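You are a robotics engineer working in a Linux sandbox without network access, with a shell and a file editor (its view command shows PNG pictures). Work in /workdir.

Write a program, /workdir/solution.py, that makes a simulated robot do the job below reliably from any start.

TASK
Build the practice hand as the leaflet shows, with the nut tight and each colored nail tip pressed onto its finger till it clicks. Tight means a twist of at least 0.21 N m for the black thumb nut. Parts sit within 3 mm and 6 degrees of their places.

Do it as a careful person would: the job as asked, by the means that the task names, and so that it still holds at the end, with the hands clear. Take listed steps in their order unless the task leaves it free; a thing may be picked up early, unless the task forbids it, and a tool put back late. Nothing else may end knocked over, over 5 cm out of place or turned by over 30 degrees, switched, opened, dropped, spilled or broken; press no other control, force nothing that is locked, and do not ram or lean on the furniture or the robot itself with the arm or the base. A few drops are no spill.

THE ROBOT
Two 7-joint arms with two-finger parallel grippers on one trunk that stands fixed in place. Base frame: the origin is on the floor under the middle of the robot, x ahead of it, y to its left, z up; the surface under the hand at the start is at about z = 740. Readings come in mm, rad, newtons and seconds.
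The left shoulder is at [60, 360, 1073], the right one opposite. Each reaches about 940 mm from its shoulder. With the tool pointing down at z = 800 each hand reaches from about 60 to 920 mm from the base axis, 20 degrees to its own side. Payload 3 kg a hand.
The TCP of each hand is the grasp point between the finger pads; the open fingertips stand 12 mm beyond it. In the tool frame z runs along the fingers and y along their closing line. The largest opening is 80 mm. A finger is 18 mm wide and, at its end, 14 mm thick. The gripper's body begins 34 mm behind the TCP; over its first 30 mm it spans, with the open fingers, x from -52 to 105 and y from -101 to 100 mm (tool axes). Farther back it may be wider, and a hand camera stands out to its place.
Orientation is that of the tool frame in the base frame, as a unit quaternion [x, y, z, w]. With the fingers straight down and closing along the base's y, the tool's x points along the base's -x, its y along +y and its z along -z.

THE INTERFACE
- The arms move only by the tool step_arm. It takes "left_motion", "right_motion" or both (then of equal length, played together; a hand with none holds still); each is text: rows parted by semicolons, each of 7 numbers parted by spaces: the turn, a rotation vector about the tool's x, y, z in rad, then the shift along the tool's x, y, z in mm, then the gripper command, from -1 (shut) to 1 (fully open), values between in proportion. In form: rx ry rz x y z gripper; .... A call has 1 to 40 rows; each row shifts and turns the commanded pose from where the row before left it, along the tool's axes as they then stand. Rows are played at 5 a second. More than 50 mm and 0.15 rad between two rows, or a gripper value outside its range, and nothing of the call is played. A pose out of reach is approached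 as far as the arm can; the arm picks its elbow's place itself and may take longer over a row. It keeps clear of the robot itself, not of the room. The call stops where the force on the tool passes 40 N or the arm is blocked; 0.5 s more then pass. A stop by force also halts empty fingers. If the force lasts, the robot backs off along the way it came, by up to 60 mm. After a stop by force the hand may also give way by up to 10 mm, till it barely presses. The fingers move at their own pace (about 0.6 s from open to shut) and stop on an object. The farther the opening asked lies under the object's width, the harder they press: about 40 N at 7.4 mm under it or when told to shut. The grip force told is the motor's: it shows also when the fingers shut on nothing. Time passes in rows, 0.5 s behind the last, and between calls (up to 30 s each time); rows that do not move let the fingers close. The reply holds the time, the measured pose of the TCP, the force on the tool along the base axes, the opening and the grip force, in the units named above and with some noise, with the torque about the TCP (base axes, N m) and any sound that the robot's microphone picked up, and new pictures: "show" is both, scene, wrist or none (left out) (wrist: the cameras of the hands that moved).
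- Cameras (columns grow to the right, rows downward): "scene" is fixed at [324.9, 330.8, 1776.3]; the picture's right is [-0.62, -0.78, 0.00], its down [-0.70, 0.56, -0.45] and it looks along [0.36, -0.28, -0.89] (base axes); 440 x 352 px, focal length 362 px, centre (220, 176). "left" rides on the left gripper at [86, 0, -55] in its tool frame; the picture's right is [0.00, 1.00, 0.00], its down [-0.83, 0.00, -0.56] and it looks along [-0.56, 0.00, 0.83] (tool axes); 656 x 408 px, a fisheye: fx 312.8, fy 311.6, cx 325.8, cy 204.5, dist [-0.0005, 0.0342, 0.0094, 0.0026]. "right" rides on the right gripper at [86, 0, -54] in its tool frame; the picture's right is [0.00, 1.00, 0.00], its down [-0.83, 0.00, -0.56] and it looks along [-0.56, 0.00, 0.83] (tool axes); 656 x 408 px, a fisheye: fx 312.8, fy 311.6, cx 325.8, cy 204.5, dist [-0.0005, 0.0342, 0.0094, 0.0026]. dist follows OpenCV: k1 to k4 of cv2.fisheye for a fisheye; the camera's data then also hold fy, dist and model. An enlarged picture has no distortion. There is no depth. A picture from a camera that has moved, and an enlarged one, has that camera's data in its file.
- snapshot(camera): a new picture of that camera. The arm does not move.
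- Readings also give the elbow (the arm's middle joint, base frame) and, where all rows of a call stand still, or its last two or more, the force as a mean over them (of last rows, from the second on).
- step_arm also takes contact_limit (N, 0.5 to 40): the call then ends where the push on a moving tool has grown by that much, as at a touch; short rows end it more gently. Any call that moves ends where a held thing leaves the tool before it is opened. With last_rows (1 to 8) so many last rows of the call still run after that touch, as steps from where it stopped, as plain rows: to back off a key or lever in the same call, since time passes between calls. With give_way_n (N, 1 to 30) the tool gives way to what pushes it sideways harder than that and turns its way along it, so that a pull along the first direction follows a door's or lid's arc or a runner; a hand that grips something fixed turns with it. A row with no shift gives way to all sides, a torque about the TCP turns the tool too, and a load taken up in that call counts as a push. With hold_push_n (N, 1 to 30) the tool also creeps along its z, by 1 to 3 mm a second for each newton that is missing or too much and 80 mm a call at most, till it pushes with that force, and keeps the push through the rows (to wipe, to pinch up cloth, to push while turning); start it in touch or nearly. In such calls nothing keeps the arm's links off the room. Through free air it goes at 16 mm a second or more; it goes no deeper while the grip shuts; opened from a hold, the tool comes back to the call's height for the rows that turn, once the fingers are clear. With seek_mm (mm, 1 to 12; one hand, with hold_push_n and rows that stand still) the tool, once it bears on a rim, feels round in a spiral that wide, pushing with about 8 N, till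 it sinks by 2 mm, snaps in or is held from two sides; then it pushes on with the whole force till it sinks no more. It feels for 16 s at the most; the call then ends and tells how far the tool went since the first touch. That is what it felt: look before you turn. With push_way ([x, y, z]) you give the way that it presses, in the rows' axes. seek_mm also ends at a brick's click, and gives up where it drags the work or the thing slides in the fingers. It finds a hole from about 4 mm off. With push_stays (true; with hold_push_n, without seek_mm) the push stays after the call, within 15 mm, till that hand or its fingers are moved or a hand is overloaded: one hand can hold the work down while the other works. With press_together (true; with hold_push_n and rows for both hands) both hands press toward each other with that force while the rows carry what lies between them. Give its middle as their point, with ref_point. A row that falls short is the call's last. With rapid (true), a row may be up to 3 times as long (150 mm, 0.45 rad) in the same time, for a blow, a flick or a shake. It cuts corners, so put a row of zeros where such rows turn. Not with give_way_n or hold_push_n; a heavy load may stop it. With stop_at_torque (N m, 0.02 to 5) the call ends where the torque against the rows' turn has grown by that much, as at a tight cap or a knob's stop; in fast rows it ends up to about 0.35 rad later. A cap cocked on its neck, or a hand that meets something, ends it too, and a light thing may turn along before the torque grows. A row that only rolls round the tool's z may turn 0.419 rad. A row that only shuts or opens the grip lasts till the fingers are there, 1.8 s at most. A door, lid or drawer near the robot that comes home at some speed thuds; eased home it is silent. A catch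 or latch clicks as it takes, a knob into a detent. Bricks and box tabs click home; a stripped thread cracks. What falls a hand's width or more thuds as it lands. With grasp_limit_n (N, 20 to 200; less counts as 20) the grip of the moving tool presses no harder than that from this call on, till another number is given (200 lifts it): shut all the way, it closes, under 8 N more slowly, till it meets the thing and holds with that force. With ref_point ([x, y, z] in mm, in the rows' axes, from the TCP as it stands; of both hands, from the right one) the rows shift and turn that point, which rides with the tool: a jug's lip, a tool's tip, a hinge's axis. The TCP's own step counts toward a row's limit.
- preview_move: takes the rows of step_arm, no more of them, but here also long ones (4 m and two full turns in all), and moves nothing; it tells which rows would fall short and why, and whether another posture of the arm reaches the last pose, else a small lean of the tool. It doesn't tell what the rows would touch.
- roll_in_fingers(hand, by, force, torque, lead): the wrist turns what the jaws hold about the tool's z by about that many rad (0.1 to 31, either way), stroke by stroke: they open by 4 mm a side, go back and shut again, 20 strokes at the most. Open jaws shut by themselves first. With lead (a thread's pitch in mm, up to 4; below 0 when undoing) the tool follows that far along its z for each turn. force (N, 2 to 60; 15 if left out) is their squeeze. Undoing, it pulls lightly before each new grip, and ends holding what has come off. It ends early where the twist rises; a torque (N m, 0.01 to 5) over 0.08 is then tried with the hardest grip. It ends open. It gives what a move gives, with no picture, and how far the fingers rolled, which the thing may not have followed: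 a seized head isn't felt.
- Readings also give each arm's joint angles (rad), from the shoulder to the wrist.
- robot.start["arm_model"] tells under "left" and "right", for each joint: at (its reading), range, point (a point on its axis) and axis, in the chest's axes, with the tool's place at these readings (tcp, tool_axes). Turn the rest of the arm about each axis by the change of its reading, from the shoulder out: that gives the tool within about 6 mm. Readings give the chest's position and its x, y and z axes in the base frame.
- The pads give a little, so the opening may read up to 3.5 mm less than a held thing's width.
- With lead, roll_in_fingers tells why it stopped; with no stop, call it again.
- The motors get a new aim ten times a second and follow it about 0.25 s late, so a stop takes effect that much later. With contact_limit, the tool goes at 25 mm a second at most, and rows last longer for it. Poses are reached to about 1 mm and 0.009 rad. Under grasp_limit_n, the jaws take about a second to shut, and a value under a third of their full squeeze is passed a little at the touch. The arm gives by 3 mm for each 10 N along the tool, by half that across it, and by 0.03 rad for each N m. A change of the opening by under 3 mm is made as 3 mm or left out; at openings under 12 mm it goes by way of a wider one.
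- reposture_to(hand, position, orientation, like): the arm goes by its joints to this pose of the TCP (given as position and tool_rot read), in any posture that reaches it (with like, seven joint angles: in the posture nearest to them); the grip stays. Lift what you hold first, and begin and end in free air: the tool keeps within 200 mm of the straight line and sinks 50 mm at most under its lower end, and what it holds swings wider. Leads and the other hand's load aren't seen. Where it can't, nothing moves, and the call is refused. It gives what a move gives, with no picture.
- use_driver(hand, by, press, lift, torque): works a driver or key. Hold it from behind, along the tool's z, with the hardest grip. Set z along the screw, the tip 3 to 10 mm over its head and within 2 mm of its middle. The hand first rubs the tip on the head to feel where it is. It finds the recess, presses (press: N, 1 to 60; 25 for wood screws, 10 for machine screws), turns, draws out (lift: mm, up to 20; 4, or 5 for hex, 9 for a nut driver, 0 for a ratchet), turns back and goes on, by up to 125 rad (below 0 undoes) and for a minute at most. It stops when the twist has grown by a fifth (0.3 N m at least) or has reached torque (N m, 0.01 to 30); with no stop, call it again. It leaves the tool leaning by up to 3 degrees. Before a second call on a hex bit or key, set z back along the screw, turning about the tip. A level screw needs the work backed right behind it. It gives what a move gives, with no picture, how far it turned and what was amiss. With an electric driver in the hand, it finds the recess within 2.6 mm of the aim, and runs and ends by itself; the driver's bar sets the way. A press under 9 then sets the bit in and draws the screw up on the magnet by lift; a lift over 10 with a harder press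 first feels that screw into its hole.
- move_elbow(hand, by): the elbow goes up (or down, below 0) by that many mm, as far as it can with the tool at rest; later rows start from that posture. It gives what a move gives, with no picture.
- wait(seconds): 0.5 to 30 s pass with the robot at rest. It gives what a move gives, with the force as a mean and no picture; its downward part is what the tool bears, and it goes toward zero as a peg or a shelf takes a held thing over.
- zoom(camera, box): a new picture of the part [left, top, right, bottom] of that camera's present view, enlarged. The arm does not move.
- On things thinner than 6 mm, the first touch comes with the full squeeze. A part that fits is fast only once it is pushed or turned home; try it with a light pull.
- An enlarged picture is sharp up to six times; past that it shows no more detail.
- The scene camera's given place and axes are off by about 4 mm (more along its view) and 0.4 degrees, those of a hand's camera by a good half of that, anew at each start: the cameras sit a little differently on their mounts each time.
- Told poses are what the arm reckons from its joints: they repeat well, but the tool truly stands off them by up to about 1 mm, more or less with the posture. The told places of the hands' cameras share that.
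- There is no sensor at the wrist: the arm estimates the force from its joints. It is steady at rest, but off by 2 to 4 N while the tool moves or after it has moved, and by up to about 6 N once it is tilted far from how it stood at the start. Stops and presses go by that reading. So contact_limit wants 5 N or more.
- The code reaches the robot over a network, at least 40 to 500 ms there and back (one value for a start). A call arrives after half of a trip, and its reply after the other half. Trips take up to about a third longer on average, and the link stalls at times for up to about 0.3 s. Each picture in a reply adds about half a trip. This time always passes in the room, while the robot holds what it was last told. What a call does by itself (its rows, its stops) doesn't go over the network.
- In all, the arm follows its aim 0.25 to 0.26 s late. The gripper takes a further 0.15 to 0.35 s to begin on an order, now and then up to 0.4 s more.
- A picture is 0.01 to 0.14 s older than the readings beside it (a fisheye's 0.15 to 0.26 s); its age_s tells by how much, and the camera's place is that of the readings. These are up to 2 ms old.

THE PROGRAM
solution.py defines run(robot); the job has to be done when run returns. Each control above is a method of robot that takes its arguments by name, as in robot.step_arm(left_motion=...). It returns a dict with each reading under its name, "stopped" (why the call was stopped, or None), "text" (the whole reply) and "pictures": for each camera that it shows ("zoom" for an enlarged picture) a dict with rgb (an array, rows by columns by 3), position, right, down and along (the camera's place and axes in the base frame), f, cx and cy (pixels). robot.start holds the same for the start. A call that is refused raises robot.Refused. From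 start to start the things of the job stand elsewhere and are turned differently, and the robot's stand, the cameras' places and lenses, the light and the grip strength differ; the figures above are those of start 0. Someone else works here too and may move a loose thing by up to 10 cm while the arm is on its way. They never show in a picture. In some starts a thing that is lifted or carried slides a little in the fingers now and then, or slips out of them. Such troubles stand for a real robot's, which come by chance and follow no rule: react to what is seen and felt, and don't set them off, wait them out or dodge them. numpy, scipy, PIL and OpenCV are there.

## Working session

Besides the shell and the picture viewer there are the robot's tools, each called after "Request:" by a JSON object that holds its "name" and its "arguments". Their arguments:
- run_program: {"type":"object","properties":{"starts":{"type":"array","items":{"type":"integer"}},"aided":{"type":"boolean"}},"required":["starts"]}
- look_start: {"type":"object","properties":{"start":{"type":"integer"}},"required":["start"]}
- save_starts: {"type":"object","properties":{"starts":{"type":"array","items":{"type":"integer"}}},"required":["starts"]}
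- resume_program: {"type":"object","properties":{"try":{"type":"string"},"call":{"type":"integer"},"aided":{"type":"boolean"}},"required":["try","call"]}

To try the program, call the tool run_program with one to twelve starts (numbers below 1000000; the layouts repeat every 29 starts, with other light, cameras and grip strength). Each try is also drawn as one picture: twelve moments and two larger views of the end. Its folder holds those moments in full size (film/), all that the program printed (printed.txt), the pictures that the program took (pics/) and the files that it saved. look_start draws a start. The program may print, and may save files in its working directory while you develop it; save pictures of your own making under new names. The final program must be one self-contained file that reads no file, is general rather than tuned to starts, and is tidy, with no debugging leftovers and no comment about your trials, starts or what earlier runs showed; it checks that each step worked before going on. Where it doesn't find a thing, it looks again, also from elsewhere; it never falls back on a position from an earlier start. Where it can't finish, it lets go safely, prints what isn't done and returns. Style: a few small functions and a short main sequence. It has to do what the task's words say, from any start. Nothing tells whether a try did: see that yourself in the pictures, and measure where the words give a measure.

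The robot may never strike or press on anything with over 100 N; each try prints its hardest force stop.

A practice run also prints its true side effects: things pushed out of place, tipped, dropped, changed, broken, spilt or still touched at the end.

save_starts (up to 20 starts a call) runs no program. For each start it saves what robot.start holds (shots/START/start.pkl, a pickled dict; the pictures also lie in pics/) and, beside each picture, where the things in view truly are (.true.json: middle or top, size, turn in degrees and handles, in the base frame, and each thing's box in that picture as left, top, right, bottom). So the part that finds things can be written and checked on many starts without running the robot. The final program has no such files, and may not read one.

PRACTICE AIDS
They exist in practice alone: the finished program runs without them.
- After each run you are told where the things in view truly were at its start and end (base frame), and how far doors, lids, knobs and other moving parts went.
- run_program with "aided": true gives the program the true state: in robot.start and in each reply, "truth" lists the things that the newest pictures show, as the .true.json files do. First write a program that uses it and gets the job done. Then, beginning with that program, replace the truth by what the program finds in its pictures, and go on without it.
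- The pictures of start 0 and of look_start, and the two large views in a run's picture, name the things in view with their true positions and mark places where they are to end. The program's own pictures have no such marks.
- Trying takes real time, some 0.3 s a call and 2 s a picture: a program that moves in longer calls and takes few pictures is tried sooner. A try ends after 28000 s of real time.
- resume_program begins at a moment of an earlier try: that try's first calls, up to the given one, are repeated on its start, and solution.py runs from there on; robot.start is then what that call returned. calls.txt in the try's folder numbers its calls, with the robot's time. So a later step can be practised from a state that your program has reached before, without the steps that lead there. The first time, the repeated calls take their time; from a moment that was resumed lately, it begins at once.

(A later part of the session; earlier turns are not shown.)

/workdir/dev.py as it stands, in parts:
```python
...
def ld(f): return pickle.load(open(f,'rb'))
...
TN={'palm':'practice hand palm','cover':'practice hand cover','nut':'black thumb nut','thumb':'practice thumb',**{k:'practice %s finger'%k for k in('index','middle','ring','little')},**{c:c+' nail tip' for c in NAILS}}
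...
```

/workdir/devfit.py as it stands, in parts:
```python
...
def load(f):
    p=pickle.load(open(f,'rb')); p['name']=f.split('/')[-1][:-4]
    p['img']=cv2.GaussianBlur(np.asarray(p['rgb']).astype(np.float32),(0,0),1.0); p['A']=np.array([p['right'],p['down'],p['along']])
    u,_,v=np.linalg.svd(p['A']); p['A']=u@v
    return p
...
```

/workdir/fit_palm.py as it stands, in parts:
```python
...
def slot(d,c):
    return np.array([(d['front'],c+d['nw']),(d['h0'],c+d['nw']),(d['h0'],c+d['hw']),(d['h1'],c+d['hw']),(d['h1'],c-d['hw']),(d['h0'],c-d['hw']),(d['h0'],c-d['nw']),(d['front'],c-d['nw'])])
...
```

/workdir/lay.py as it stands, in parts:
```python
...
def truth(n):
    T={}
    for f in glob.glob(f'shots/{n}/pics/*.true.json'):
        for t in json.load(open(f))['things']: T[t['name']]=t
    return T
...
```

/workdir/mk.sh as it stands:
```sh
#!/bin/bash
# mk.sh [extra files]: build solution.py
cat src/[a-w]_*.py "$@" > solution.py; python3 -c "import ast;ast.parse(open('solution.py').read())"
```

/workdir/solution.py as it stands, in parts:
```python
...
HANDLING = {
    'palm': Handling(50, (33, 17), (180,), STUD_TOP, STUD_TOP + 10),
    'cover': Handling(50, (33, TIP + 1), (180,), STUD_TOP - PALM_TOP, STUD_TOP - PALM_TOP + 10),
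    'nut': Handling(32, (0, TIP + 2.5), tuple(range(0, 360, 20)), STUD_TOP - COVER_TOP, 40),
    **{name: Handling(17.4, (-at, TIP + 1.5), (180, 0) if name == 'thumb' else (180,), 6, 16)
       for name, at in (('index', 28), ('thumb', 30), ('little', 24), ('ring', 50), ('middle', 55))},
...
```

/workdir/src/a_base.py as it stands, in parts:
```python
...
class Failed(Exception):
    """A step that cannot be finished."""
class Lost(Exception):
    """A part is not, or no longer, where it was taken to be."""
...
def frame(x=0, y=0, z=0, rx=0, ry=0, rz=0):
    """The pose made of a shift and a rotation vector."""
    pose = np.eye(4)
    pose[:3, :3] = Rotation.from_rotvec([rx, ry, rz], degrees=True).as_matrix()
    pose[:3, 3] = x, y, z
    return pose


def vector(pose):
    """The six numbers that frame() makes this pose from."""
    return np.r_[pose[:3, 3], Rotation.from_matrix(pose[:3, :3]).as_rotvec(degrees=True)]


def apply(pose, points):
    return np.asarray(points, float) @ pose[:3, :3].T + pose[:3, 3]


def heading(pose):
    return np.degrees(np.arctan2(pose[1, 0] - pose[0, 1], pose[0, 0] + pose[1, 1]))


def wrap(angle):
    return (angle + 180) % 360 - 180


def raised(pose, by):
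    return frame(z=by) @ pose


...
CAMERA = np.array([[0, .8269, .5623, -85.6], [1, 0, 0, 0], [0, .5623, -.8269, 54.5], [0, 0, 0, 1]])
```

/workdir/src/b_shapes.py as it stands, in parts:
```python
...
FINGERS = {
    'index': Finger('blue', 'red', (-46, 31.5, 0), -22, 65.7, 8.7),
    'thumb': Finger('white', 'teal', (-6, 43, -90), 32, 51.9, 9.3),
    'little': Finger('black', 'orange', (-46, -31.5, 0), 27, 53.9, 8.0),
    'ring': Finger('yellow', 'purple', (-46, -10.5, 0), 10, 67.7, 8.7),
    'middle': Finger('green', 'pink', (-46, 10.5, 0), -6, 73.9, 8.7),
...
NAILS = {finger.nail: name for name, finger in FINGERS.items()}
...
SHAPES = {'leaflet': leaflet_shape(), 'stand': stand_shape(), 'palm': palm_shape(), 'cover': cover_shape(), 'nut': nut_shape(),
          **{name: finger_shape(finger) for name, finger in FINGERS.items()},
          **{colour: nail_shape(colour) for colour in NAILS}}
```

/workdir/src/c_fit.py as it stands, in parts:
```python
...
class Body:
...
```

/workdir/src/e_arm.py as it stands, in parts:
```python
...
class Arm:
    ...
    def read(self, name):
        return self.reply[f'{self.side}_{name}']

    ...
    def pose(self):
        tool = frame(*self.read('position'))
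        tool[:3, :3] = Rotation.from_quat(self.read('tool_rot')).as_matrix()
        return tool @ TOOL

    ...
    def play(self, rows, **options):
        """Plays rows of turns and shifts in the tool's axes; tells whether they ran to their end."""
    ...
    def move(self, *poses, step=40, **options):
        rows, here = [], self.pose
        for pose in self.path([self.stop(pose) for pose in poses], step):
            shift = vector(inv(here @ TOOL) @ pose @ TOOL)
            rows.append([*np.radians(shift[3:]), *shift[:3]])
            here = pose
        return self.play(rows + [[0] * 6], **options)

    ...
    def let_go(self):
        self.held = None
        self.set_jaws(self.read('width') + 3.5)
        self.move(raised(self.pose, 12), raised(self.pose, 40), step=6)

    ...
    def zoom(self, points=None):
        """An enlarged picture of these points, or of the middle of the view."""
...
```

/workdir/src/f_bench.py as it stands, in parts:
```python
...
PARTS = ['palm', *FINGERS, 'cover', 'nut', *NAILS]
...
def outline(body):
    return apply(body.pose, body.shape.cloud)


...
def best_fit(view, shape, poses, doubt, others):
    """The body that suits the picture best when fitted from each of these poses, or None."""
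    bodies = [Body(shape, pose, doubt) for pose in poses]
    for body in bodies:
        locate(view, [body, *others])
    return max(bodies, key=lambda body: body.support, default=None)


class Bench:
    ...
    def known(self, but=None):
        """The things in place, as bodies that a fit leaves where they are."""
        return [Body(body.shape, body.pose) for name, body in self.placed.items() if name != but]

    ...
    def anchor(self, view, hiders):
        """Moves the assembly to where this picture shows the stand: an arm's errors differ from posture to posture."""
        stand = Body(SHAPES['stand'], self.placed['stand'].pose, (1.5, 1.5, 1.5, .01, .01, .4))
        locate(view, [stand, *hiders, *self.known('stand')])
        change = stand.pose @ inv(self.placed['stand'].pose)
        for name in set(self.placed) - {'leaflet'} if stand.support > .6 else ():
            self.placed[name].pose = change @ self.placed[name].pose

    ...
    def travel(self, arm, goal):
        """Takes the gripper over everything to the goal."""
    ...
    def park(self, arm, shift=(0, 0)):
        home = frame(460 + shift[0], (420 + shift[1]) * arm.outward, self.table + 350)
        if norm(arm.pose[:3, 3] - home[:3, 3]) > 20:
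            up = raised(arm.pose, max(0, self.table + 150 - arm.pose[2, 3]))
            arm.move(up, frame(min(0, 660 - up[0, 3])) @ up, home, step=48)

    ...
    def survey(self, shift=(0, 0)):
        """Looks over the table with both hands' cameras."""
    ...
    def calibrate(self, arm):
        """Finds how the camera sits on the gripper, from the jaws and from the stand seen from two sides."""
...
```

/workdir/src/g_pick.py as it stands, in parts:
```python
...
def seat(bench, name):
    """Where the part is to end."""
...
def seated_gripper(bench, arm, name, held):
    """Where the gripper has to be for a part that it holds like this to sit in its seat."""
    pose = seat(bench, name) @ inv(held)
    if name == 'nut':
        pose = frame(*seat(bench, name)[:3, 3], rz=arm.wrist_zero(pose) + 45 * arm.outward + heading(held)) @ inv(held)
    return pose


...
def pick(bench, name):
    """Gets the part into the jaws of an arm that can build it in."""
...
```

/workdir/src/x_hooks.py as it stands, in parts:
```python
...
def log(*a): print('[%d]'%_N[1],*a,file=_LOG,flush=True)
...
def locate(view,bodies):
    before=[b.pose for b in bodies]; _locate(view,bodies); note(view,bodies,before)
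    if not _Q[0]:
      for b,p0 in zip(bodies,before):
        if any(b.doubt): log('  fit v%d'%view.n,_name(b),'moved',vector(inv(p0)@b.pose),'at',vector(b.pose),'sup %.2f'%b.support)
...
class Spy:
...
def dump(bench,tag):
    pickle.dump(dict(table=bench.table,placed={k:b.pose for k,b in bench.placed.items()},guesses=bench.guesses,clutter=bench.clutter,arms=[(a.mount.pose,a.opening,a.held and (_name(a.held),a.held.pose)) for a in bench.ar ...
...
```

```bash
cd /workdir; cat src/g_*.py src/h_*.py src/x_hooks.py src/y_full.py src/y_exp.py; cat lg.sh dev.py vv.py lay.py
```

```text
# ---------------------------------------------------------------- picking parts up

@dataclass
class Handling:
    width: float   # where the jaws take it
    at: tuple      # x and z of that place in the part's frame
    yaws: tuple    # of the gripper as it builds the part in, the better one first
    entry: float   # how high over its seat it meets its pins or its slot
    hover: tuple   # from how far ahead of its seat and how high over it the camera sees both


HANDLING = {
    'palm': Handling(50, (33, 10), (180,), STUD_TOP, (50, STUD_TOP + 10)),
    'cover': Handling(50, (33, 6), (180,), STUD_TOP - PALM_TOP, (50, STUD_TOP - PALM_TOP + 10)),
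    'nut': Handling(31.5, (0, 8), tuple(range(0, 360, 20)), STUD_TOP - COVER_TOP, (0, 40)),
    **{name: Handling(17.4, (-at, 7), (180, 0) if name == 'thumb' else (180,), 6, (0, 16))
       for name, at in (('index', 28), ('thumb', 30), ('little', 24), ('ring', 52), ('middle', 57))},
    **{colour: Handling(15.7, (-3, 4.5), (0, 180), 4, (0, 26)) for colour in NAILS},
}
JAW_PLAY = 14
BITE = frame(z=-7)   # the place between the pads that does the holding


def seat(bench, name):
    """Where the part is to end."""
    if name in NAILS:
        finger = NAILS[name]
        return bench.placed[finger].pose @ frame(FINGERS[finger].peg, 0, NAIL_BED)
    if name in FINGERS:
        return bench.placed['palm'].pose @ slot_pose(name) @ frame(z=PAD_TOP, rz=FINGERS[name].splay)
    return bench.placed['stand'].pose @ frame(z={'palm': 0, 'cover': PALM_TOP, 'nut': COVER_TOP}[name])


def seated_gripper(bench, arm, name, held):
    """Where the gripper has to be for a part that it holds like this to sit in its seat."""
    pose = seat(bench, name) @ inv(held)
    if name == 'nut':
        pose = frame(*seat(bench, name)[:3, 3], rz=arm.wrist_zero(pose) + 45 * arm.outward + heading(held)) @ inv(held)
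    return pose


def grip_on(name, yaw, pitch):
    """The gripper's pose in the frame of the part that it holds."""
    x, z = HANDLING[name].at
    return frame(x, 0, z, rz=yaw) @ frame(ry=pitch) @ inv(BITE)


def stance(bench, arm, name, pose, points):
    """This pose of the open gripper, raised till the jaws clear the table; None if it is blocked or out of reach."""
    opening = HANDLING[name].width + JAW_PLAY
    lift = max(0, bench.table + 1 - lowest(pose, jaw_boxes(opening)))
    pose = raised(pose, lift)
    free = arm.spare_reach(pose) >= 0 and lift < 6 and lowest(pose, GRIPPER_BODY) > bench.table + 6
    return pose if free and not collides(pose, opening, points, 6) else None


def direct_grips(bench, name):
    """(cost, arm, grip) for each way of holding the part in which it can be built in."""
    how, things = HANDLING[name], np.vstack([bench.assembly(), outline(bench.placed['leaflet'])])
    for arm, yaw, pitch in product(bench.arms, how.yaws, (0,) if name == 'nut' else range(-15, 16, 3)):
        grip = grip_on(name, yaw, pitch)
        end = seated_gripper(bench, arm, name, inv(grip))
        if arm.spare_reach(end) >= 0 and not collides(end, how.width, things[things[:, 2] > end[2, 3] + 12], 5):
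            yield abs(pitch) + 8 * how.yaws.index(yaw) * (name != 'nut') + max(0, 5 - arm.spare_reach(end) / 6), arm, grip


def direct_way(bench, name, pose, grips, points):
    """The best (arm, grip, gripper's pose) for taking the part from here straight to its seat, or None."""
    def cost(way):
        return way[0] + max(0, 5 - way[1].spare_reach(pose @ way[2]) / 6) + abs(heading(pose @ way[2])) / 90
    for _, arm, grip in sorted(grips, key=cost):
        there = stance(bench, arm, name, pose @ grip, points)
        if there is not None:
            return arm, grip, there
    return None


def awkward_ways(bench, name, pose, points):
    """Each (arm, grip, gripper's pose) that can lift the part at all, the mildest first."""
    yaws = HANDLING[name].yaws if name == 'nut' else (0, 180)
    skews = product((0, -8, 8, -16, 16), range(-60, 61, 15) if name in FINGERS else (0, -12, 12))
    turns = product(range(-36, 37, 6), skews, yaws, bench.arms)
    for pitch, (roll, swivel), yaw, arm in sorted(turns, key=lambda t: abs(t[0]) + 2.5 * abs(t[1][0]) + .6 * abs(t[1][1])):
        level_grip = grip_on(name, yaw, 0) @ BITE @ frame(rz=swivel)
        there = stance(bench, arm, name, pose @ level_grip @ frame(rx=roll) @ frame(ry=pitch) @ inv(BITE), points)
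        if there is not None:
            yield arm, grip_on(name, yaw, pitch), there


def bare_places(bench, name, near, points):
    """Poses on the table with room round them for the part and the jaws, the nearest first."""
    shape = SHAPES[name]
    places = grid((440, 700), (-420, 420), bench.table, 30)
    places = places[KDTree(points[:, :2]).query(places[:, :2])[0] > norm(np.ptp(shape.cloud[:, :2], axis=0)) / 2 + 30]
    poses = [frame(*place, rz=yaw) @ frame(*-shape.middle[:2]) for place in places for yaw in range(0, 360, 30)]
    return sorted(poses, key=lambda pose: norm((pose - near)[:2, 3]) + abs(wrap(heading(pose) - heading(near))) / 2)


def obstacles(bench, part):
    """Points on all that the gripper must not touch when it takes this part; its shadow does not count."""
    loose = bench.clutter[KDTree(outline(part)[:, :2]).query(bench.clutter[:, :2])[0] > 14]
    return np.vstack([loose, loose - (0, 0, 6), *map(outline, bench.placed.values())])


def grasp(bench, arm, name, part, grip, there):
    """Takes the part after a look from above and another from between the jaws, and lifts it a little."""
    how, before, offset = HANDLING[name], part.pose, inv(part.pose) @ there
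    arm.opening, part.doubt = how.width + JAW_PLAY, (1.5, 1.5, .8, .01, .01, 2)
    bench.travel(arm, raised(there, 80))
    scenes = [(arm.zoom(outline(part)), [part, arm.jaws(), *bench.known()])]
    locate(*scenes[0])
    if part.support < .55 or norm(centre(part) - apply(before, part.shape.middle)) > 6:
        raise Lost('it has been moved')
    there = part.pose @ offset
    arm.move(raised(there, 24), step=15)
    arm.move(there, step=5, contact_limit=9)
    if arm.pose[2, 3] > there[2, 3] + 2.5:
        raise Lost('something is in the way of the jaws')
    scenes.append((arm.zoom(outline(part)), [part, arm.jaws(), *bench.known()]))
    _b=part.pose; fit(scenes, {part: part.pose}); log('  joint',vector(inv(_b)@part.pose),'sup %.2f'%part.support); note(*scenes[1]); truth(name,part.pose)
    x, _, z = apply(inv(arm.pose @ BITE) @ part.pose @ grip, BITE[:3, 3])
    arm.set_jaws(0)
    if abs(arm.read('width') - how.width + 1) > 3.5:
        raise Lost('the jaws did not get it')
    arm.held = Body(part.shape, frame(x, 0, z) @ inv(grip))
    bench.clutter = bench.clutter[KDTree(outline(part)[:, :2]).query(bench.clutter[:, :2])[0] > 14 * (name not in NAILS)]
    arm.move(raised(arm.pose, 8), step=3)


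def put_down(bench, arm, name, pose):
    goal = pose @ inv(arm.held.pose)
    goal = raised(goal, max(0, bench.table + 1 - lowest(goal, jaw_boxes(arm.read('width')))))
    bench.travel(arm, raised(goal, 18))
    arm.move(goal, step=3, contact_limit=7)
    arm.let_go()
    bench.guesses[name].insert(0, pose)


def transfer(bench, name, part, grips, points):
    """Takes the part in any way there is and lays it down where it can be taken in the right one."""
    places = bare_places(bench, name, part.pose, points)
    for arm, grip, there in islice(awkward_ways(bench, name, part.pose, points), 12):
        for place in places:
            if arm.spare_reach(place @ grip) > 20 and stance(bench, arm, name, place @ grip, points) is not None \
                    and direct_way(bench, name, place, grips, points):
                log('TRANSFER',name,arm.side,'grip',vector(grip),'there',vector(inv(part.pose@grip)@there),'to',vector(place))
                grasp(bench, arm, name, part, grip, there)
                return put_down(bench, arm, name, place)
    raise Failed('there is no way to take it')


def pick(bench, name):
    """Gets the part into the jaws of an arm that can build it in."""
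    grips = list(direct_grips(bench, name))
    for _ in range(4):
        part = bench.find(name)
        points = obstacles(bench, part)
        way = direct_way(bench, name, part.pose, grips, points)
        if way:
            grasp(bench, way[0], name, part, *way[1:])
            return way[0]
        transfer(bench, name, part, [grip for grip in grips if grip[0] < min(cost for cost, _, _ in grips) + 4], points)
    raise Failed('it cannot be laid down in a better way')


# ---------------------------------------------------------------- building

def base_of(name):
    return NAILS.get(name) or ('palm' if name in FINGERS else 'stand')


def goal_for(bench, arm, name):
    """Where the gripper has to be for the part in its jaws to sit in its seat."""
    place = seat(bench, name)
    if name == 'nut':
        place = place @ frame(rz=heading(nut_pose(arm, place) @ arm.held.pose) - heading(place))
    return place @ inv(arm.held.pose)


def measure(bench, arm, name):
    """Finds the part in the jaws and its seat in one picture, so that the arm's own errors cancel."""
    view, base = arm.zoom(), bench.placed[base_of(name)]
    seen, others = Body(base.shape, base.pose, (1.5, 1.5, 1.5, .1, .1, .5)), [arm.jaws(), *bench.known(base)]
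    starts = [view.gripper @ frame(z=-6, ry=sag) @ frame(z=6) @ arm.held.pose for sag in (0, -4, 4, -8, 8, -13, 13)]
    part = best_fit(view, SHAPES[name], starts, (1.5, .4, 1, .5, 1.5, .6), others)
    locate(view, [seen, Body(part.shape, part.pose), *others])
    log('measure',name,'slid',vector(inv(view.gripper)@part.pose@inv(arm.held.pose)),'sup %.2f %.2f'%(part.support,seen.support),'base',vector(inv(base.pose)@seen.pose)); note(view,[part,seen,*others])
    arm.held.pose = inv(view.gripper) @ part.pose
    bench.shift(seen.pose @ inv(base.pose))
    return part


def line_up(bench, arm, name):
    """Brings the part near its seat and tells where the gripper has to go from there."""
    hover = raised(goal_for(bench, arm, name), HANDLING[name].hover) @ frame(50 * (name in ('palm', 'cover')))
    if norm(arm.pose[:2, 3] - hover[:2, 3]) > 10:
        bench.travel(arm, hover)
    else:
        arm.move(hover, step=10)
    measure(bench, arm, name)
    return goal_for(bench, arm, name)


def circle_in(arm, entry, radius):
    """Sinks past a rim in small circles, which make up for the arm's scatter."""
    turns = np.linspace(0, 1, 33)
    arm.move(*(frame(radius * np.cos(8 * np.pi * t), radius * np.sin(8 * np.pi * t), 1 - 3 * t) @ entry for t in turns),
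             raised(entry, -2))


def lower(bench, arm, name, short=2):
    """Lowers the part onto its pins or into its slot, till it is at most this short of its seat."""
    how = HANDLING[name]
    for radius in (.7, .7, 1.2, 1.7):
        goal = line_up(bench, arm, name)
        arm.move(raised(goal, how.hover), raised(goal, how.entry + 3), step=10)
        circle_in(arm, raised(goal, how.entry), radius)
        log('circled',vector(inv(goal)@arm.pose),arm.read('force'))
        arm.move(raised(goal, -1), step=2, contact_limit=7)
        log('lower',name,radius,'left',vector(inv(goal)@arm.pose),'held',vector(arm.held.pose))
        part = measure(bench, arm, name)
        off = vector(inv(seat(bench, name)) @ part.pose); log('off',off)
        if off[2] < short:
            return
        arm.move(raised(arm.pose, how.hover - (arm.pose[2, 3] - goal[2, 3])), step=4)
    raise Failed('it does not go in')


def let_go(arm, name):
    arm.held = None
    arm.set_jaws(arm.read('width') + 3.5)
    arm.move(raised(arm.pose, 12), step=4)
    arm.move(raised(arm.pose, 25), step=15)


def check(bench, arm, name):
    """Measures the part where it has been left, and tells how far it is off its seat."""
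    part = Body(SHAPES[name], seat(bench, name), (1, 1, 1.5, 2, 2, 2))
    arm.opening = 60
    arm.move(raised(arm.pose, 10))
    locate(arm.zoom(outline(part)), [part, arm.jaws(), *bench.known()])
    return part, vector(inv(seat(bench, name)) @ part.pose)


# ======== dev hooks
import pickle, time, traceback
np.set_printoptions(precision=2,suppress=True,linewidth=220)
_LOG=open('log.txt','a'); _N=[0,0]; _TAG=['']
def log(*a): print('[%d]'%_N[1],*a,file=_LOG,flush=True)
def _name(b): return next((k for k,s in SHAPES.items() if s is b.shape),'jaws' if b.shape.lines else 'mount')
_locate=locate
def note(view,bodies,before=None):
    if not hasattr(view,'n'):
        _N[0]+=1; view.n=_N[0]; view.fits=[]; p=view.picture
        cv2.imwrite('v%03d.png'%view.n,np.asarray(p['rgb'])[:,:,::-1])
    view.fits.append([(_name(b),p0,b.pose,b.doubt,b.support,abs(b.shape.lines[0][0,1])*2-19.2 if _name(b)=='jaws' else 0) for b,p0 in zip(bodies,before or [b.pose for b in bodies])])
    pickle.dump(dict(pic={k:v for k,v in view.picture.items() if k!='rgb'},gripper=view.gripper,mount=view.mount.pose,fits=view.fits,tag=_TAG[0]),open('v%03d.pkl'%view.n,'wb'))
_Q=[0]
def locate(view,bodies):
    before=[b.pose for b in bodies]; _locate(view,bodies); note(view,bodies,before)
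    if not _Q[0]:
      for b,p0 in zip(bodies,before):
        if any(b.doubt): log('  fit v%d'%view.n,_name(b),'moved',vector(inv(p0)@b.pose),'at',vector(b.pose),'sup %.2f'%b.support)
_best_fit=best_fit
def best_fit(view,shape,poses,doubt,others):
    _Q[0]=1; b=_best_fit(view,shape,poses,doubt,others); _Q[0]=0
    if b: note(view,[b,*others]); log('  best v%d'%view.n,_name(b),'of',len(poses),'at',vector(b.pose),'sup %.2f'%b.support)
    return b
class Spy:
    def __init__(s,r): s.r=r; s.start=r.start; s.Refused=r.Refused
    def __getattr__(s,k):
        def f(**kw):
            out=getattr(s.r,k)(**kw); _N[1]+=1
            h='left' if 'left_motion' in kw or kw.get('hand')=='left' else 'right'
            if k in('step_arm','roll_in_fingers'):
                extra={a:b for a,b in out.items() if not a.startswith(('left','right','chest','pictures','text','time_s','stopped','stops so','truth'))}
                opt={a:b for a,b in kw.items() if 'motion' not in a}
                if out['stopped'] or opt or extra or 'sound' in out['text'] or 'heard' in out['text']: log('   ',k,h,opt,'t',out['time_s'],out[h+'_position'],'F',out[h+'_force'],'w',out[h+'_width'],'STOP',out['stopped'],extra)
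                s.last=out
            with open('texts.txt','a') as t: print('[%d]'%_N[1],k,{a:str(b)[:60] for a,b in kw.items()},'\n',out.get('text','') if k!='zoom' else '',file=t)
            return out
        return f
def dump(bench,tag):
    pickle.dump(dict(table=bench.table,placed={k:b.pose for k,b in bench.placed.items()},guesses=bench.guesses,clutter=bench.clutter,arms=[(a.mount.pose,a.opening,a.held and (_name(a.held),a.held.pose)) for a in bench.arms]),open('state_%s.pkl'%tag,'wb')); log('STATE',tag)
def restore(bench,f):
    s=pickle.load(open(f,'rb')); bench.table=s['table']; bench.placed={k:Body(SHAPES[k],p) for k,p in s['placed'].items()}; bench.guesses=s['guesses']; bench.clutter=s['clutter']
    for a,(m,o,h) in zip(bench.arms,s['arms']): a.mount.pose=m; a.opening=o; a.held=h and Body(SHAPES[h[0]],h[1])
def resumed(robot,state,start):
    spy=Spy(robot); s0=pickle.load(open('/workdir/shots/%d/start.pkl'%start,'rb')); spy.start={**s0,**{k:v for k,v in robot.start.items() if k not in('pictures','arm_model')}}
    bench=Bench(spy); restore(bench,'/workdir/runs/'+state); return spy,bench
def save(view,tag):
    _TAG[0]=tag; view.n=_N[0]=_N[0]+1; p=view.picture
    cv2.imwrite('v%03d.png'%view.n,np.asarray(p['rgb'])[:,:,::-1])
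    pickle.dump(dict(pic={k:v for k,v in p.items() if k!='rgb'},gripper=view.gripper,mount=view.mount.pose,fits=[[]],tag=tag),open('v%03d.pkl'%view.n,'wb')); view.fits=[]
def run(robot):
    robot=Spy(robot); bench=Bench(robot)
    log('survey',bench.survey())
    for arm in bench.arms[::-1]: log('cal',bench.calibrate(arm),vector(inv(CAMERA)@arm.mount.pose),vector(bench.placed['stand'].pose),bench.placed['stand'].support)
    dump(bench,'cal')
    for name in PARTS:
      _TAG[0]=name
      for attempt in range(4):
        try:
            arm=pick(bench,name); log(name,'held',arm.side,vector(arm.held.pose),arm.read('width'))
            lower(bench,arm,name,9 if name=='nut' else 4 if name in NAILS else 2)
            if name=='nut':
                arm.held=None
                for k in range(4):
                    arm.reply=r=robot.roll_in_fingers(hand=arm.side,by=25,force=15,torque=.3,lead=1.25); log(r['text'][-300:])
                    if r['stopped']: break
            if name in NAILS:
                for f in (10,16,22,29):
                    arm.play([[0]*6]*12,hold_push_n=f); log(arm.reply['text'].split('chest axes')[-1][50:])
                    if 'click' in arm.reply['text']: break
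                measure(bench,arm,name)
            let_go(arm,name); part,off=check(bench,arm,name); log(name,'OFF',off,part.support); bench.placed[name]=part; dump(bench,name)
            if part.support<.5: return
            break
        except Lost as e:
            log('LOST',e)
            for arm in bench.arms:
                if arm.held is not None:
                    bench.guesses[name].insert(0,arm.pose@arm.held.pose); arm.held=None
        except Exception as e:
            log('EXC',traceback.format_exc()); return
      else: return
def run(robot):
    robot=Spy(robot); bench=Bench(robot); L,R=bench.arms
    bench.survey()
    for arm in bench.arms[::-1]: bench.calibrate(arm)
    dump(bench,'cal')
    for name,arm,yaws in (('teal',L,(0,50,85,-50,-100,-140,-180)),('middle',R,(0,-60,60,120,180))):
        part=bench.find(name); _TAG[0]=name
        c=centre(part) if name=='teal' else apply(part.pose,(FINGERS[name].peg,0,12))
        for yaw in yaws:
            for dx,dz,ry in ((0,28,0),(60,35,0),(-25,28,-15)):
                arm.opening=80
                bench.travel(arm,frame(*c,rz=yaw)@frame(dx,0,dz,ry=ry))
                v=arm.zoom(c+box((-14,14),(-14,14),(-5,5))); note(v,[Body(part.shape,part.pose)])
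    bench.park(R); bench.park(L)
    for k,pose in enumerate((frame(620,-60,1000,ry=-80),frame(620,-60,1000,ry=-80)@frame(rz=90),frame(620,-60,1000,ry=-80)@frame(rz=-90))):
        R.move(frame(560,-200,1000),pose) if k==0 else R.play([[0,0,np.radians(-90 if k==1 else 180)/24,0,0,0]]*24+[[0]*6])
        p=robot.start['pictures']['scene']; A=np.column_stack([p[a] for a in('right','down','along')]); u=project(p,((apply(R.pose,(0,0,90))-p['position'])@A)[None])[0]
        z=robot.zoom(camera='scene',box=[u[0]-75,u[1]-75,u[0]+75,u[1]+75])['pictures']['zoom']
        pickle.dump(dict(z,grip=R.pose),open('grip%d.pkl'%k,'wb'))
#!/bin/bash
# lg.sh run [from]: compact log
sed -e 's/stopped in row \([0-9]*\) ([a-z]* hand): /r\1 /' -e 's/; the commanded pose.*//' -e 's/the force on the tool changed by as much as was asked/contact/' -e 's/(the readings are from after the stop)//' -e 's/  */ /g' -e "s/{'contact_limit': \([0-9]*\)}/cl\1/" -e 's/step_arm //' runs/$1*/log.txt | tail -n +${2:-1} | cut -c1-220
import glob,pickle,json,time,sys,os
for f in sorted(glob.glob('/workdir/src/[a-w]_*.py')): exec(compile(open(f).read(),f,'exec'))
np.set_printoptions(precision=2,suppress=True,linewidth=200)
def ld(f): return pickle.load(open(f,'rb'))
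def mk(f,mount=None):
    p=ld(f); v=View(p,p['pose'][:3,3] if 'pose' in p else p['tcp'],mount or Body(None,CAMERA.copy())); v.name=f; return v
def draw(v,bodies,marks=False):
    im=np.ascontiguousarray(np.asarray(v.picture['rgb'])[:,:,::-1]).copy()
    for b in bodies:
        if not (b.shape.lines or b.shape.solids): continue
        for u in v.pixels(apply(b.pose,edges(v,b,bodies)[0])): cv2.circle(im,(int(u[0]*16),int(u[1]*16)),14,(0,255,0) if any(b.doubt) else (255,255,0),-1,cv2.LINE_AA,4)
    im=im[::-1,::-1].copy(); cv2.putText(im,getattr(v,'name','')[-30:]+' '+' '.join('%.2f'%b.support for b in bodies if any(b.doubt)),(3,14),0,.55,(0,255,255),1); return im
def show(ims,cols=3,f='v/m.png',s=1):
    H=max(i.shape[0] for i in ims);W=max(i.shape[1] for i in ims)
    M=np.zeros((H*((len(ims)+cols-1)//cols),W*cols,3),np.uint8)
    for k,i in enumerate(ims): M[k//cols*H:k//cols*H+i.shape[0],k%cols*W:k%cols*W+i.shape[1]]=i
    cv2.imwrite(f,cv2.resize(M,None,fx=s,fy=s,interpolation=cv2.INTER_AREA))
TN={'palm':'practice hand palm','cover':'practice hand cover','nut':'black thumb nut','thumb':'practice thumb',**{k:'practice %s finger'%k for k in('index','middle','ring','little')},**{c:c+' nail tip' for c in NAILS}}
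def true_pose(T,n):
    t=T[TN[n]]; c=t['centre']; yaw=t['yaw']+90; s=SHAPES[n]; V=np.vstack(s.solids+s.blocks); m=(V.min(0)+V.max(0))/2
    return frame(c[0],c[1],758 if n in NAILS else 740,rz=yaw)@frame(-m[0],-m[1])
def jawmount(d,s):
    v=mk(d+'/jawz_%s.pkl'%s); b=Body(jaws_shape(v.picture['width']),v.gripper.copy(),(3,3,3,.01,.01,.01)); locate(v,[b]); return Body(None,inv(b.pose)@v.gripper@CAMERA)
def pic(f,mount=None):
    """View from a run's pics/NNN_x.png"""
    p=json.load(open(f[:-4]+'.json')); p['rgb']=cv2.imread(f)[:,:,::-1]
    cam=np.eye(4); cam[:3,:3]=Rotation.from_matrix(np.column_stack([p[a] for a in('right','down','along')])).as_matrix(); cam[:3,3]=p['position']
    v=View(p,(cam@inv(CAMERA))[:3,3],Body(None,CAMERA.copy() if mount is None else mount)); v.name=f; return v
def bench_from(f,start=5):
    s=ld(f)
    class R: pass
    R.start=ld('shots/%d/start.pkl'%start)
    b=Bench(R); b.table=s['table']; b.placed={k:Body(SHAPES[k],p) for k,p in s['placed'].items()}; b.guesses=s['guesses']; b.clutter=s['clutter']
    for a,(m,o,h) in zip(b.arms,s['arms']): a.mount.pose=m; a.opening=o; a.held=h and Body(SHAPES[h[0]],h[1])
    return b
def vload(d,n,k=-1,before=False):
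    s=ld('%s/v%03d.pkl'%(d,n)); p=dict(s['pic']); p['rgb']=cv2.imread('%s/v%03d.png'%(d,n))[:,:,::-1]
    v=View(p,s['gripper'][:3,3],Body(Shape(),s['mount'])); v.name='%s v%d %s'%(d[-12:],n,s['tag'])
    bs=[]
    for nm,p0,p1,db,sup,op in s['fits'][k]:
        b=Body(jaws_shape(op) if nm=='jaws' else SHAPES[nm],p0 if before else p1,db,sup); b.name=nm; bs.append(b)
    return v,bs
from dev import *
d=glob.glob('runs/'+sys.argv[1]+'*')[0]; ns=[int(a) for a in sys.argv[2:] if a.isdigit()]
ims=[]
for n in ns:
    v,bs=vload(d,n); ims.append(draw(v,[] if 'raw' in sys.argv else bs))
show(ims,min(3,len(ns)) if len(ns)!=4 else 2,s=1 if len(ns)<3 or len(ns)==4 else .75)
import json,pickle,numpy as np,glob
def truth(n):
    T={}
    for f in glob.glob(f'shots/{n}/pics/*.true.json'):
        for t in json.load(open(f))['things']: T[t['name']]=t
    return T
SH=dict(L=np.array([60,360.]),R=np.array([60,-360.]))
if __name__=='__main__':
  for n in range(20):
    T=truth(n); s=pickle.load(open(f'shots/{n}/start.pkl','rb'))
    lf=T.get('leaflet'); out=[]
    print(n,'L',np.round(s['left_position']),s['left_tool_rot'],'R',np.round(s['right_position']),s['right_tool_rot'],'chest',s['chest position'],'leaf',lf and (lf['centre'][:2],lf['yaw'],lf['size']), 'n',len(T))
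    for k,t in T.items():
        if not any(w in k for w in('practice','nail','nut')): continue
        c=np.array(t['centre'][:2]); d={h:np.linalg.norm(c-SH[h]) for h in SH}
        lf=lf or dict(yaw=-90,centre=np.array([2000,0]))
        a=np.radians(lf['yaw']+90); r=c-lf['centre'][:2]; u=r@[np.cos(a),np.sin(a)]+96; v=r@[-np.sin(a),np.cos(a)]
        gap=np.hypot(min(u,0),max(abs(v)-210,0))
        if min(d.values())>770 or gap<110: out.append('%s L%.0f R%.0f gap%.0f(u%.0f v%.0f)'%(k.replace('practice ','').replace(' finger','').replace(' tip',''),d['L'],d['R'],gap,u,v))
    print('    ',' | '.join(out))
```

```bash
cd /workdir; cat > src/h_build.py <<'EOF'


# ---------------------------------------------------------------- building parts in

def measure(bench, arm, name):
    """Finds the part in the jaws and its seat in one picture, so that the arm's own errors cancel."""
    view, jaws = arm.zoom(), arm.jaws()
    part = Body(SHAPES[name], view.gripper @ arm.held.pose)
    bench.anchor(view, [jaws, part])
    base = NAILS.get(name) or ('palm' if name in FINGERS else None)
    if base:
        bench.placed[base].doubt = (1, 1, .2, .05, .05, 1)
        locate(view, [bench.placed[base], part, jaws, *bench.known(base)])
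    if name in NAILS:
        view = arm.zoom(np.vstack([outline(part), apply(seat(bench, name), part.shape.cloud)]))
        bench.placed[base].doubt = (.5, .5, .1, .05, .05, .2)
        locate(view, [bench.placed[base], part, jaws, *bench.known(base)])
    doubt = (1.5, .4, .3 if name in NAILS else 1, .5, 1.5, .6)
    for slides, sags in (((0,), (0, -4, 4)), ((0, -5, 5, -10, 10), (0, -6, 6, -12, 12))):
        starts = [view.gripper @ frame(x) @ BITE @ frame(ry=sag) @ inv(BITE) @ arm.held.pose for x in slides for sag in sags]
        part = best_fit(view, part.shape, starts, doubt, [jaws, *bench.known()])
        if part.support > .8:
            break
    log('measure',name,'slid',vector(inv(BITE)@inv(view.gripper)@part.pose@inv(arm.held.pose)@BITE),'sup %.2f'%part.support); truth(name,part.pose)
    if part.support > .5:
        arm.held.pose = inv(view.gripper) @ part.pose
    return part


def line_up(bench, arm, name):
    """Brings the part near its seat and tells where the gripper has to go from there."""
    ahead, height = HANDLING[name].hover
    hover = raised(seated_gripper(bench, arm, name, arm.held.pose), height) @ frame(ahead)
    if norm(arm.pose[:2, 3] - hover[:2, 3]) > 10:
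        bench.travel(arm, hover)
    else:
        arm.move(hover, step=10)
    measure(bench, arm, name)
    return seated_gripper(bench, arm, name, arm.held.pose)


def circle_in(arm, entry, radius):
    """Sinks past a rim in small circles, which make up for the arm's scatter."""
    turns = np.linspace(0, 1, 33)
    arm.move(*(frame(radius * np.cos(8 * np.pi * t), radius * np.sin(8 * np.pi * t), 1 - 3 * t) @ entry for t in turns),
             raised(entry, -2))


def click_on(arm):
    """Presses the nail tip in the jaws down, and tells whether it has clicked."""
    for force in (18, 24):
        if not arm.heard:
            arm.play([[0] * 6] * 12, hold_push_n=force)
    return bool(arm.heard)


def lower(bench, arm, name):
    """Lowers the part in the jaws onto its pins or into its slot."""
    how = HANDLING[name]
    for radius in (.7, .7, 1.2, 1.7):
        goal = line_up(bench, arm, name)
        arm.move(raised(goal, how.hover[1]), raised(goal, how.entry + 3), step=10)
        arm.heard = ''
        circle_in(arm, raised(goal, how.entry), radius)
        log('circled',vector(inv(goal)@arm.pose),arm.read('force'))
        arm.move(raised(goal, -1), step=2, contact_limit=7)
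        log('lower',name,radius,'left',vector(inv(goal)@arm.pose),'held',vector(arm.held.pose))
        if name in NAILS:
            if click_on(arm):
                return
        else:
            part = measure(bench, arm, name)
            off = vector(inv(seat(bench, name)) @ part.pose); log('off',off)
            if off[2] < (9 if name == 'nut' else 2):
                return
        arm.move(raised(arm.pose, how.hover[1] - (arm.pose[2, 3] - goal[2, 3])), step=4)
    raise Failed('it does not go in')


def tighten(arm):
    """Spins the nut down until the twist is well over what the task asks."""
    arm.held = None
    for _ in range(5):
        arm.reply = arm.robot.roll_in_fingers(hand=arm.side, by=25, force=15, torque=.3, lead=1.25)
        log(arm.reply['text'][-300:])
        if 'torque asked' in (arm.reply['stopped'] or ''):
            return
    raise Failed('it does not get tight')


def check(bench, arm, name):
    """Makes sure that the part has stayed in its seat."""
    arm.opening = 60
    arm.move(raised(arm.pose, 10))
    view, jaws = arm.zoom(), arm.jaws()
    bench.anchor(view, [jaws, Body(SHAPES[name], seat(bench, name))])
    part = Body(SHAPES[name], seat(bench, name), (1, 1, 1, 1, 1, 2))
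    locate(view, [part, jaws, *bench.known()])
    off = vector(inv(seat(bench, name)) @ part.pose)
    log(name,'OFF',off,'sup %.2f'%part.support); truth(name,part.pose)
    if part.support < .5 or norm(off[:3]) > 3:
        bench.guesses[name].insert(0, part.pose)
        raise Lost('it has not stayed in its seat')
    bench.placed[name] = part


def build_in(bench, name):
    """Takes one part to its seat, and starts over whenever it gets lost on the way."""
    for _ in range(6):
        try:
            arm = pick(bench, name)
            lower(bench, arm, name)
            if name == 'nut':
                tighten(arm)
            arm.let_go()
            return check(bench, arm, name)
        except Lost as trouble:
            print(f'{name}: {trouble}'); log('LOST',name,trouble)
            for arm in bench.arms:
                if arm.held:
                    x, y, _ = (arm.pose @ arm.held.pose)[:3, 3]
                    bench.guesses[name].insert(0, frame(x, y, bench.table, rz=heading(arm.pose @ arm.held.pose)))
                    arm.held = None
    raise Failed('it got lost again and again')
EOF
cat > src/y_full.py <<'EOF'
def run(robot):
    robot=Spy(robot); bench=Bench(robot)
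    try:
        log('survey',bench.survey())
        for arm in bench.arms[::-1]: log('cal',bench.calibrate(arm),vector(inv(CAMERA)@arm.mount.pose),vector(bench.placed['stand'].pose),bench.placed['stand'].support)
        dump(bench,'cal')
        for name in PARTS:
            _TAG[0]=name; log('=====',name)
            build_in(bench,name); dump(bench,name)
        for arm in bench.arms: bench.park(arm)
        print('DONE'); log('DONE')
    except Exception as e:
        log('EXC',traceback.format_exc()); print('EXC',name,repr(e))
EOF
ls runs | tail -5; ls runs/017_start5 | head -30; python3 - <<'EOF'
import json,glob
f=sorted(glob.glob('/workdir/shots/5/pics/*.true.json'))[0]
d=json.load(open(f)); print(d.keys()); 
for t in d['things']: print(t)
EOF
```

```text
015_start5
016_start5
017_start3
017_start5
018_start3
calls.txt
film
film.png
log.txt
pics
printed.txt
solution.py
state_cal.pkl
state_cover.pkl
state_index.pkl
state_little.pkl
state_middle.pkl
state_nut.pkl
state_orange.pkl
state_palm.pkl
state_purple.pkl
state_red.pkl
state_ring.pkl
state_teal.pkl
state_thumb.pkl
texts.txt
v001.pkl
v001.png
v002.pkl
v002.png
v003.pkl
v003.png
v004.pkl
v004.png
v005.pkl
dict_keys(['time_s', 'things'])
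{'name': 'practice hand palm', 'centre': [611.0, 450.0, 749.0], 'size': [86.0, 100.0, 18.0], 'yaw': -86.0, 'tilt': 0, 'foot_top_z': [740.0, 758.0], 'box': [465, 132, 527, 200]}
{'name': 'practice hand cover', 'centre': [557.0, 304.0, 746.0], 'size': [86.0, 100.0, 13.0], 'yaw': -53.0, 'tilt': 0, 'foot_top_z': [740.0, 753.0], 'box': [353, 76, 434, 163]}
{'name': 'practice thumb', 'centre': [762.0, -287.0, 749.0], 'size': [25.0, 75.0, 18.0], 'yaw': -4.0, 'tilt': 0, 'foot_top_z': [740.0, 758.0], 'box': [67, 232, 96, 247]}
{'name': 'practice index finger', 'centre': [435.0, -386.0, 749.0], 'size': [22.0, 89.0, 18.0], 'yaw': 62.0, 'tilt': 0, 'foot_top_z': [740.0, 758.0], 'box': [-38, 55, -3, 117]}
{'name': 'practice middle finger', 'centre': [620.0, -292.0, 749.0], 'size': [18.0, 97.0, 18.0], 'yaw': -5.0, 'tilt': 0, 'foot_top_z': [740.0, 758.0], 'box': [32, 171, 71, 185]}
{'name': 'practice ring finger', 'centre': [739.0, -181.0, 749.0], 'size': [19.0, 91.0, 18.0], 'yaw': 135.0, 'tilt': 0, 'foot_top_z': [740.0, 758.0], 'box': [96, 215, 139, 247]}
{'name': 'practice little finger', 'centre': [677.0, -528.0, 749.0], 'size': [22.0, 77.0, 18.0], 'yaw': -25.0, 'tilt': 0, 'foot_top_z': [740.0, 758.0], 'box': [-19, 193, 6, 214]}
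{'name': 'black thumb nut', 'centre': [483.0, 182.0, 748.0], 'size': [32.0, 32.0, 16.0], 'yaw': 15.0, 'tilt': 0, 'foot_top_z': [740.0, 756.0], 'box': [293, 56, 321, 83]}
{'name': 'teal nail tip', 'centre': [790.0, 167.0, 762.0], 'size': [16.0, 27.0, 7.0], 'yaw': -89.0, 'tilt': 0, 'foot_top_z': [758.0, 765.0], 'box': [298, 257, 308, 270]}
{'name': 'red nail tip', 'centre': [788.0, 302.0, 762.0], 'size': [16.0, 27.0, 7.0], 'yaw': -89.0, 'tilt': 0, 'foot_top_z': [758.0, 765.0], 'box': [379, 255, 389, 270]}
{'name': 'pink nail tip', 'centre': [789.0, 212.0, 762.0], 'size': [16.0, 27.0, 7.0], 'yaw': -89.0, 'tilt': 0, 'foot_top_z': [758.0, 765.0], 'box': [326, 257, 335, 270]}
{'name': 'purple nail tip', 'centre': [790.0, 122.0, 762.0], 'size': [16.0, 27.0, 7.0], 'yaw': -89.0, 'tilt': 0, 'foot_top_z': [758.0, 765.0], 'box': [271, 256, 282, 270]}
{'name': 'orange nail tip', 'centre': [789.0, 257.0, 762.0], 'size': [16.0, 27.0, 7.0], 'yaw': -89.0, 'tilt': 0, 'foot_top_z': [758.0, 765.0], 'box': [352, 257, 362, 270]}
{'name': 'nail tip holder', 'centre': [791.0, 212.0, 751.0], 'size': [224.0, 48.0, 22.0], 'yaw': -89.0, 'tilt': 0, 'foot_top_z': [740.0, 762.0], 'box': [264, 245, 397, 267]}
```

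```bash
cd /workdir; python3 - <<'EOF'
s=open('src/x_hooks.py').read()
s=s.replace("class Spy:","""_TR={}
_TN={'palm':'practice hand palm','cover':'practice hand cover','nut':'black thumb nut','thumb':'practice thumb',**{k:'practice %s finger'%k for k in('index','middle','ring','little')},**{c:c+' nail tip' for c in NAILS}}
def truth(name,pose):
    t=_TR.get(_TN[name])
    if t:
        s=SHAPES[name]; V=np.vstack(s.solids+s.blocks); c=apply(pose,(V.min(0)+V.max(0))/2)
        log('   TRUTH',name,'mine-true',c-t['centre'],'yaw %.1f'%wrap(heading(pose)-t['yaw']-90),'tilt',t['tilt'],'true',t['centre'],t['yaw'],t['foot_top_z'])
class Spy:""")
s=s.replace("            h='left' if","""            for t in out.get('truth') or []: _TR[t['name']]=t
            h='left' if""")
open('src/x_hooks.py','w').write(s)
EOF
./mk.sh src/x_hooks.py src/y_full.py
cat > plan.py <<'EOF'
from dev import *
import lay
def log(*a): pass
class R: pass
def setup(n):
    T=lay.truth(n); R.start=ld('shots/%d/start.pkl'%n); b=Bench(R)
    lf=T['leaflet']; b.placed['leaflet']=Body(SHAPES['leaflet'],frame(*lf['centre'][:2],740,rz=lf['yaw']+90)@frame(-96))
    return T,b
if __name__=='__main__':
    T,b=setup(5); print([ (k,t['centre'],t['yaw'],t['size']) for k,t in T.items() if k not in TN.values()])
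    s=ld('runs/017_start5/state_cal.pkl'); print({k:vector(p) for k,p in s['placed'].items()})
EOF
python3 plan.py
```

```text
Traceback (most recent call last):
  File "/workdir/plan.py", line 10, in <module>
    T,b=setup(5); print([ (k,t['centre'],t['yaw'],t['size']) for k,t in T.items() if k not in TN.values()])
        ~~~~~^^^
  File "/workdir/plan.py", line 7, in setup
    lf=T['leaflet']; b.placed['leaflet']=Body(SHAPES['leaflet'],frame(*lf['centre'][:2],740,rz=lf['yaw']+90)@frame(-96))
       ~^^^^^^^^^^^
KeyError: 'leaflet'
```

```bash
cd /workdir; python3 - <<'EOF'
import lay
for n in range(20):
    T=lay.truth(n); print(n,[ (k,t['centre'],t['yaw'],t['size']) for k,t in T.items() if 'stand' in k or 'leaf' in k or 'holder' in k or 'jig' in k], len(T))
EOF
python3 - <<'EOF'
from dev import *
s=ld('runs/017_start5/state_cal.pkl'); print({k:vector(p) for k,p in s['placed'].items()})
EOF
```

```text
0 [('leaflet', [961.0, 100.0, 873.0], -75.0, [420.0, 193.0, 265.0])] 14
1 [('nail tip holder', [833.0, 200.0, 751.0], -101.0, [224.0, 48.0, 22.0])] 14
2 [('leaflet', [977.0, 16.0, 873.0], -84.0, [420.0, 193.0, 265.0]), ('nail tip holder', [796.0, 279.0, 751.0], -92.0, [224.0, 48.0, 22.0])] 15
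3 [('nail tip holder', [673.0, 382.0, 751.0], -84.0, [224.0, 48.0, 22.0])] 14
4 [('nail tip holder', [815.0, 224.0, 751.0], -101.0, [224.0, 48.0, 22.0])] 14
5 [('nail tip holder', [791.0, 212.0, 751.0], -89.0, [224.0, 48.0, 22.0])] 14
6 [('nail tip holder', [743.0, 278.0, 751.0], -97.0, [224.0, 48.0, 22.0]), ('leaflet', [968.0, -84.0, 873.0], -84.0, [420.0, 193.0, 265.0])] 15
7 [('nail tip holder', [795.0, 152.0, 751.0], -74.0, [224.0, 48.0, 22.0])] 14
8 [('nail tip holder', [791.0, 199.0, 751.0], -84.0, [224.0, 48.0, 22.0])] 14
9 [('nail tip holder', [759.0, 196.0, 751.0], -99.0, [224.0, 48.0, 22.0]), ('leaflet', [905.0, -161.0, 873.0], -90.0, [420.0, 193.0, 265.0])] 15
10 [('nail tip holder', [803.0, 149.0, 751.0], -90.0, [224.0, 48.0, 22.0]), ('leaflet', [948.0, -50.0, 873.0], -88.0, [420.0, 193.0, 265.0])] 15
11 [('nail tip holder', [741.0, 201.0, 751.0], -95.0, [224.0, 48.0, 22.0]), ('leaflet', [911.0, -122.0, 873.0], -94.0, [420.0, 193.0, 265.0])] 15
12 [('leaflet', [1014.0, -77.0, 873.0], -93.0, [420.0, 193.0, 265.0])] 14
13 [('leaflet', [922.0, -41.0, 873.0], -93.0, [420.0, 193.0, 265.0])] 14
14 [('nail tip holder', [743.0, 335.0, 751.0], -99.0, [224.0, 48.0, 22.0]), ('leaflet', [982.0, -35.0, 873.0], -88.0, [420.0, 193.0, 265.0])] 15
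15 [] 13
16 [('nail tip holder', [813.0, 203.0, 751.0], -82.0, [224.0, 48.0, 22.0])] 14
17 [('nail tip holder', [766.0, 234.0, 751.0], -93.0, [224.0, 48.0, 22.0]), ('leaflet', [949.0, -1.0, 873.0], -93.0, [420.0, 193.0, 265.0])] 15
18 [] 13
19 [('leaflet', [942.0, -114.0, 873.0], -87.0, [420.0, 193.0, 265.0]), ('nail tip holder', [765.0, 205.0, 751.0], -94.0, [224.0, 48.0, 22.0])] 15
{'leaflet': array([873.23, -22.  , 740.04,   0.8 ,   0.3 ,  -6.97]), 'stand': array([691.07, -41.01, 762.1 ,   0.01,  -0.01,   0.18])}
```

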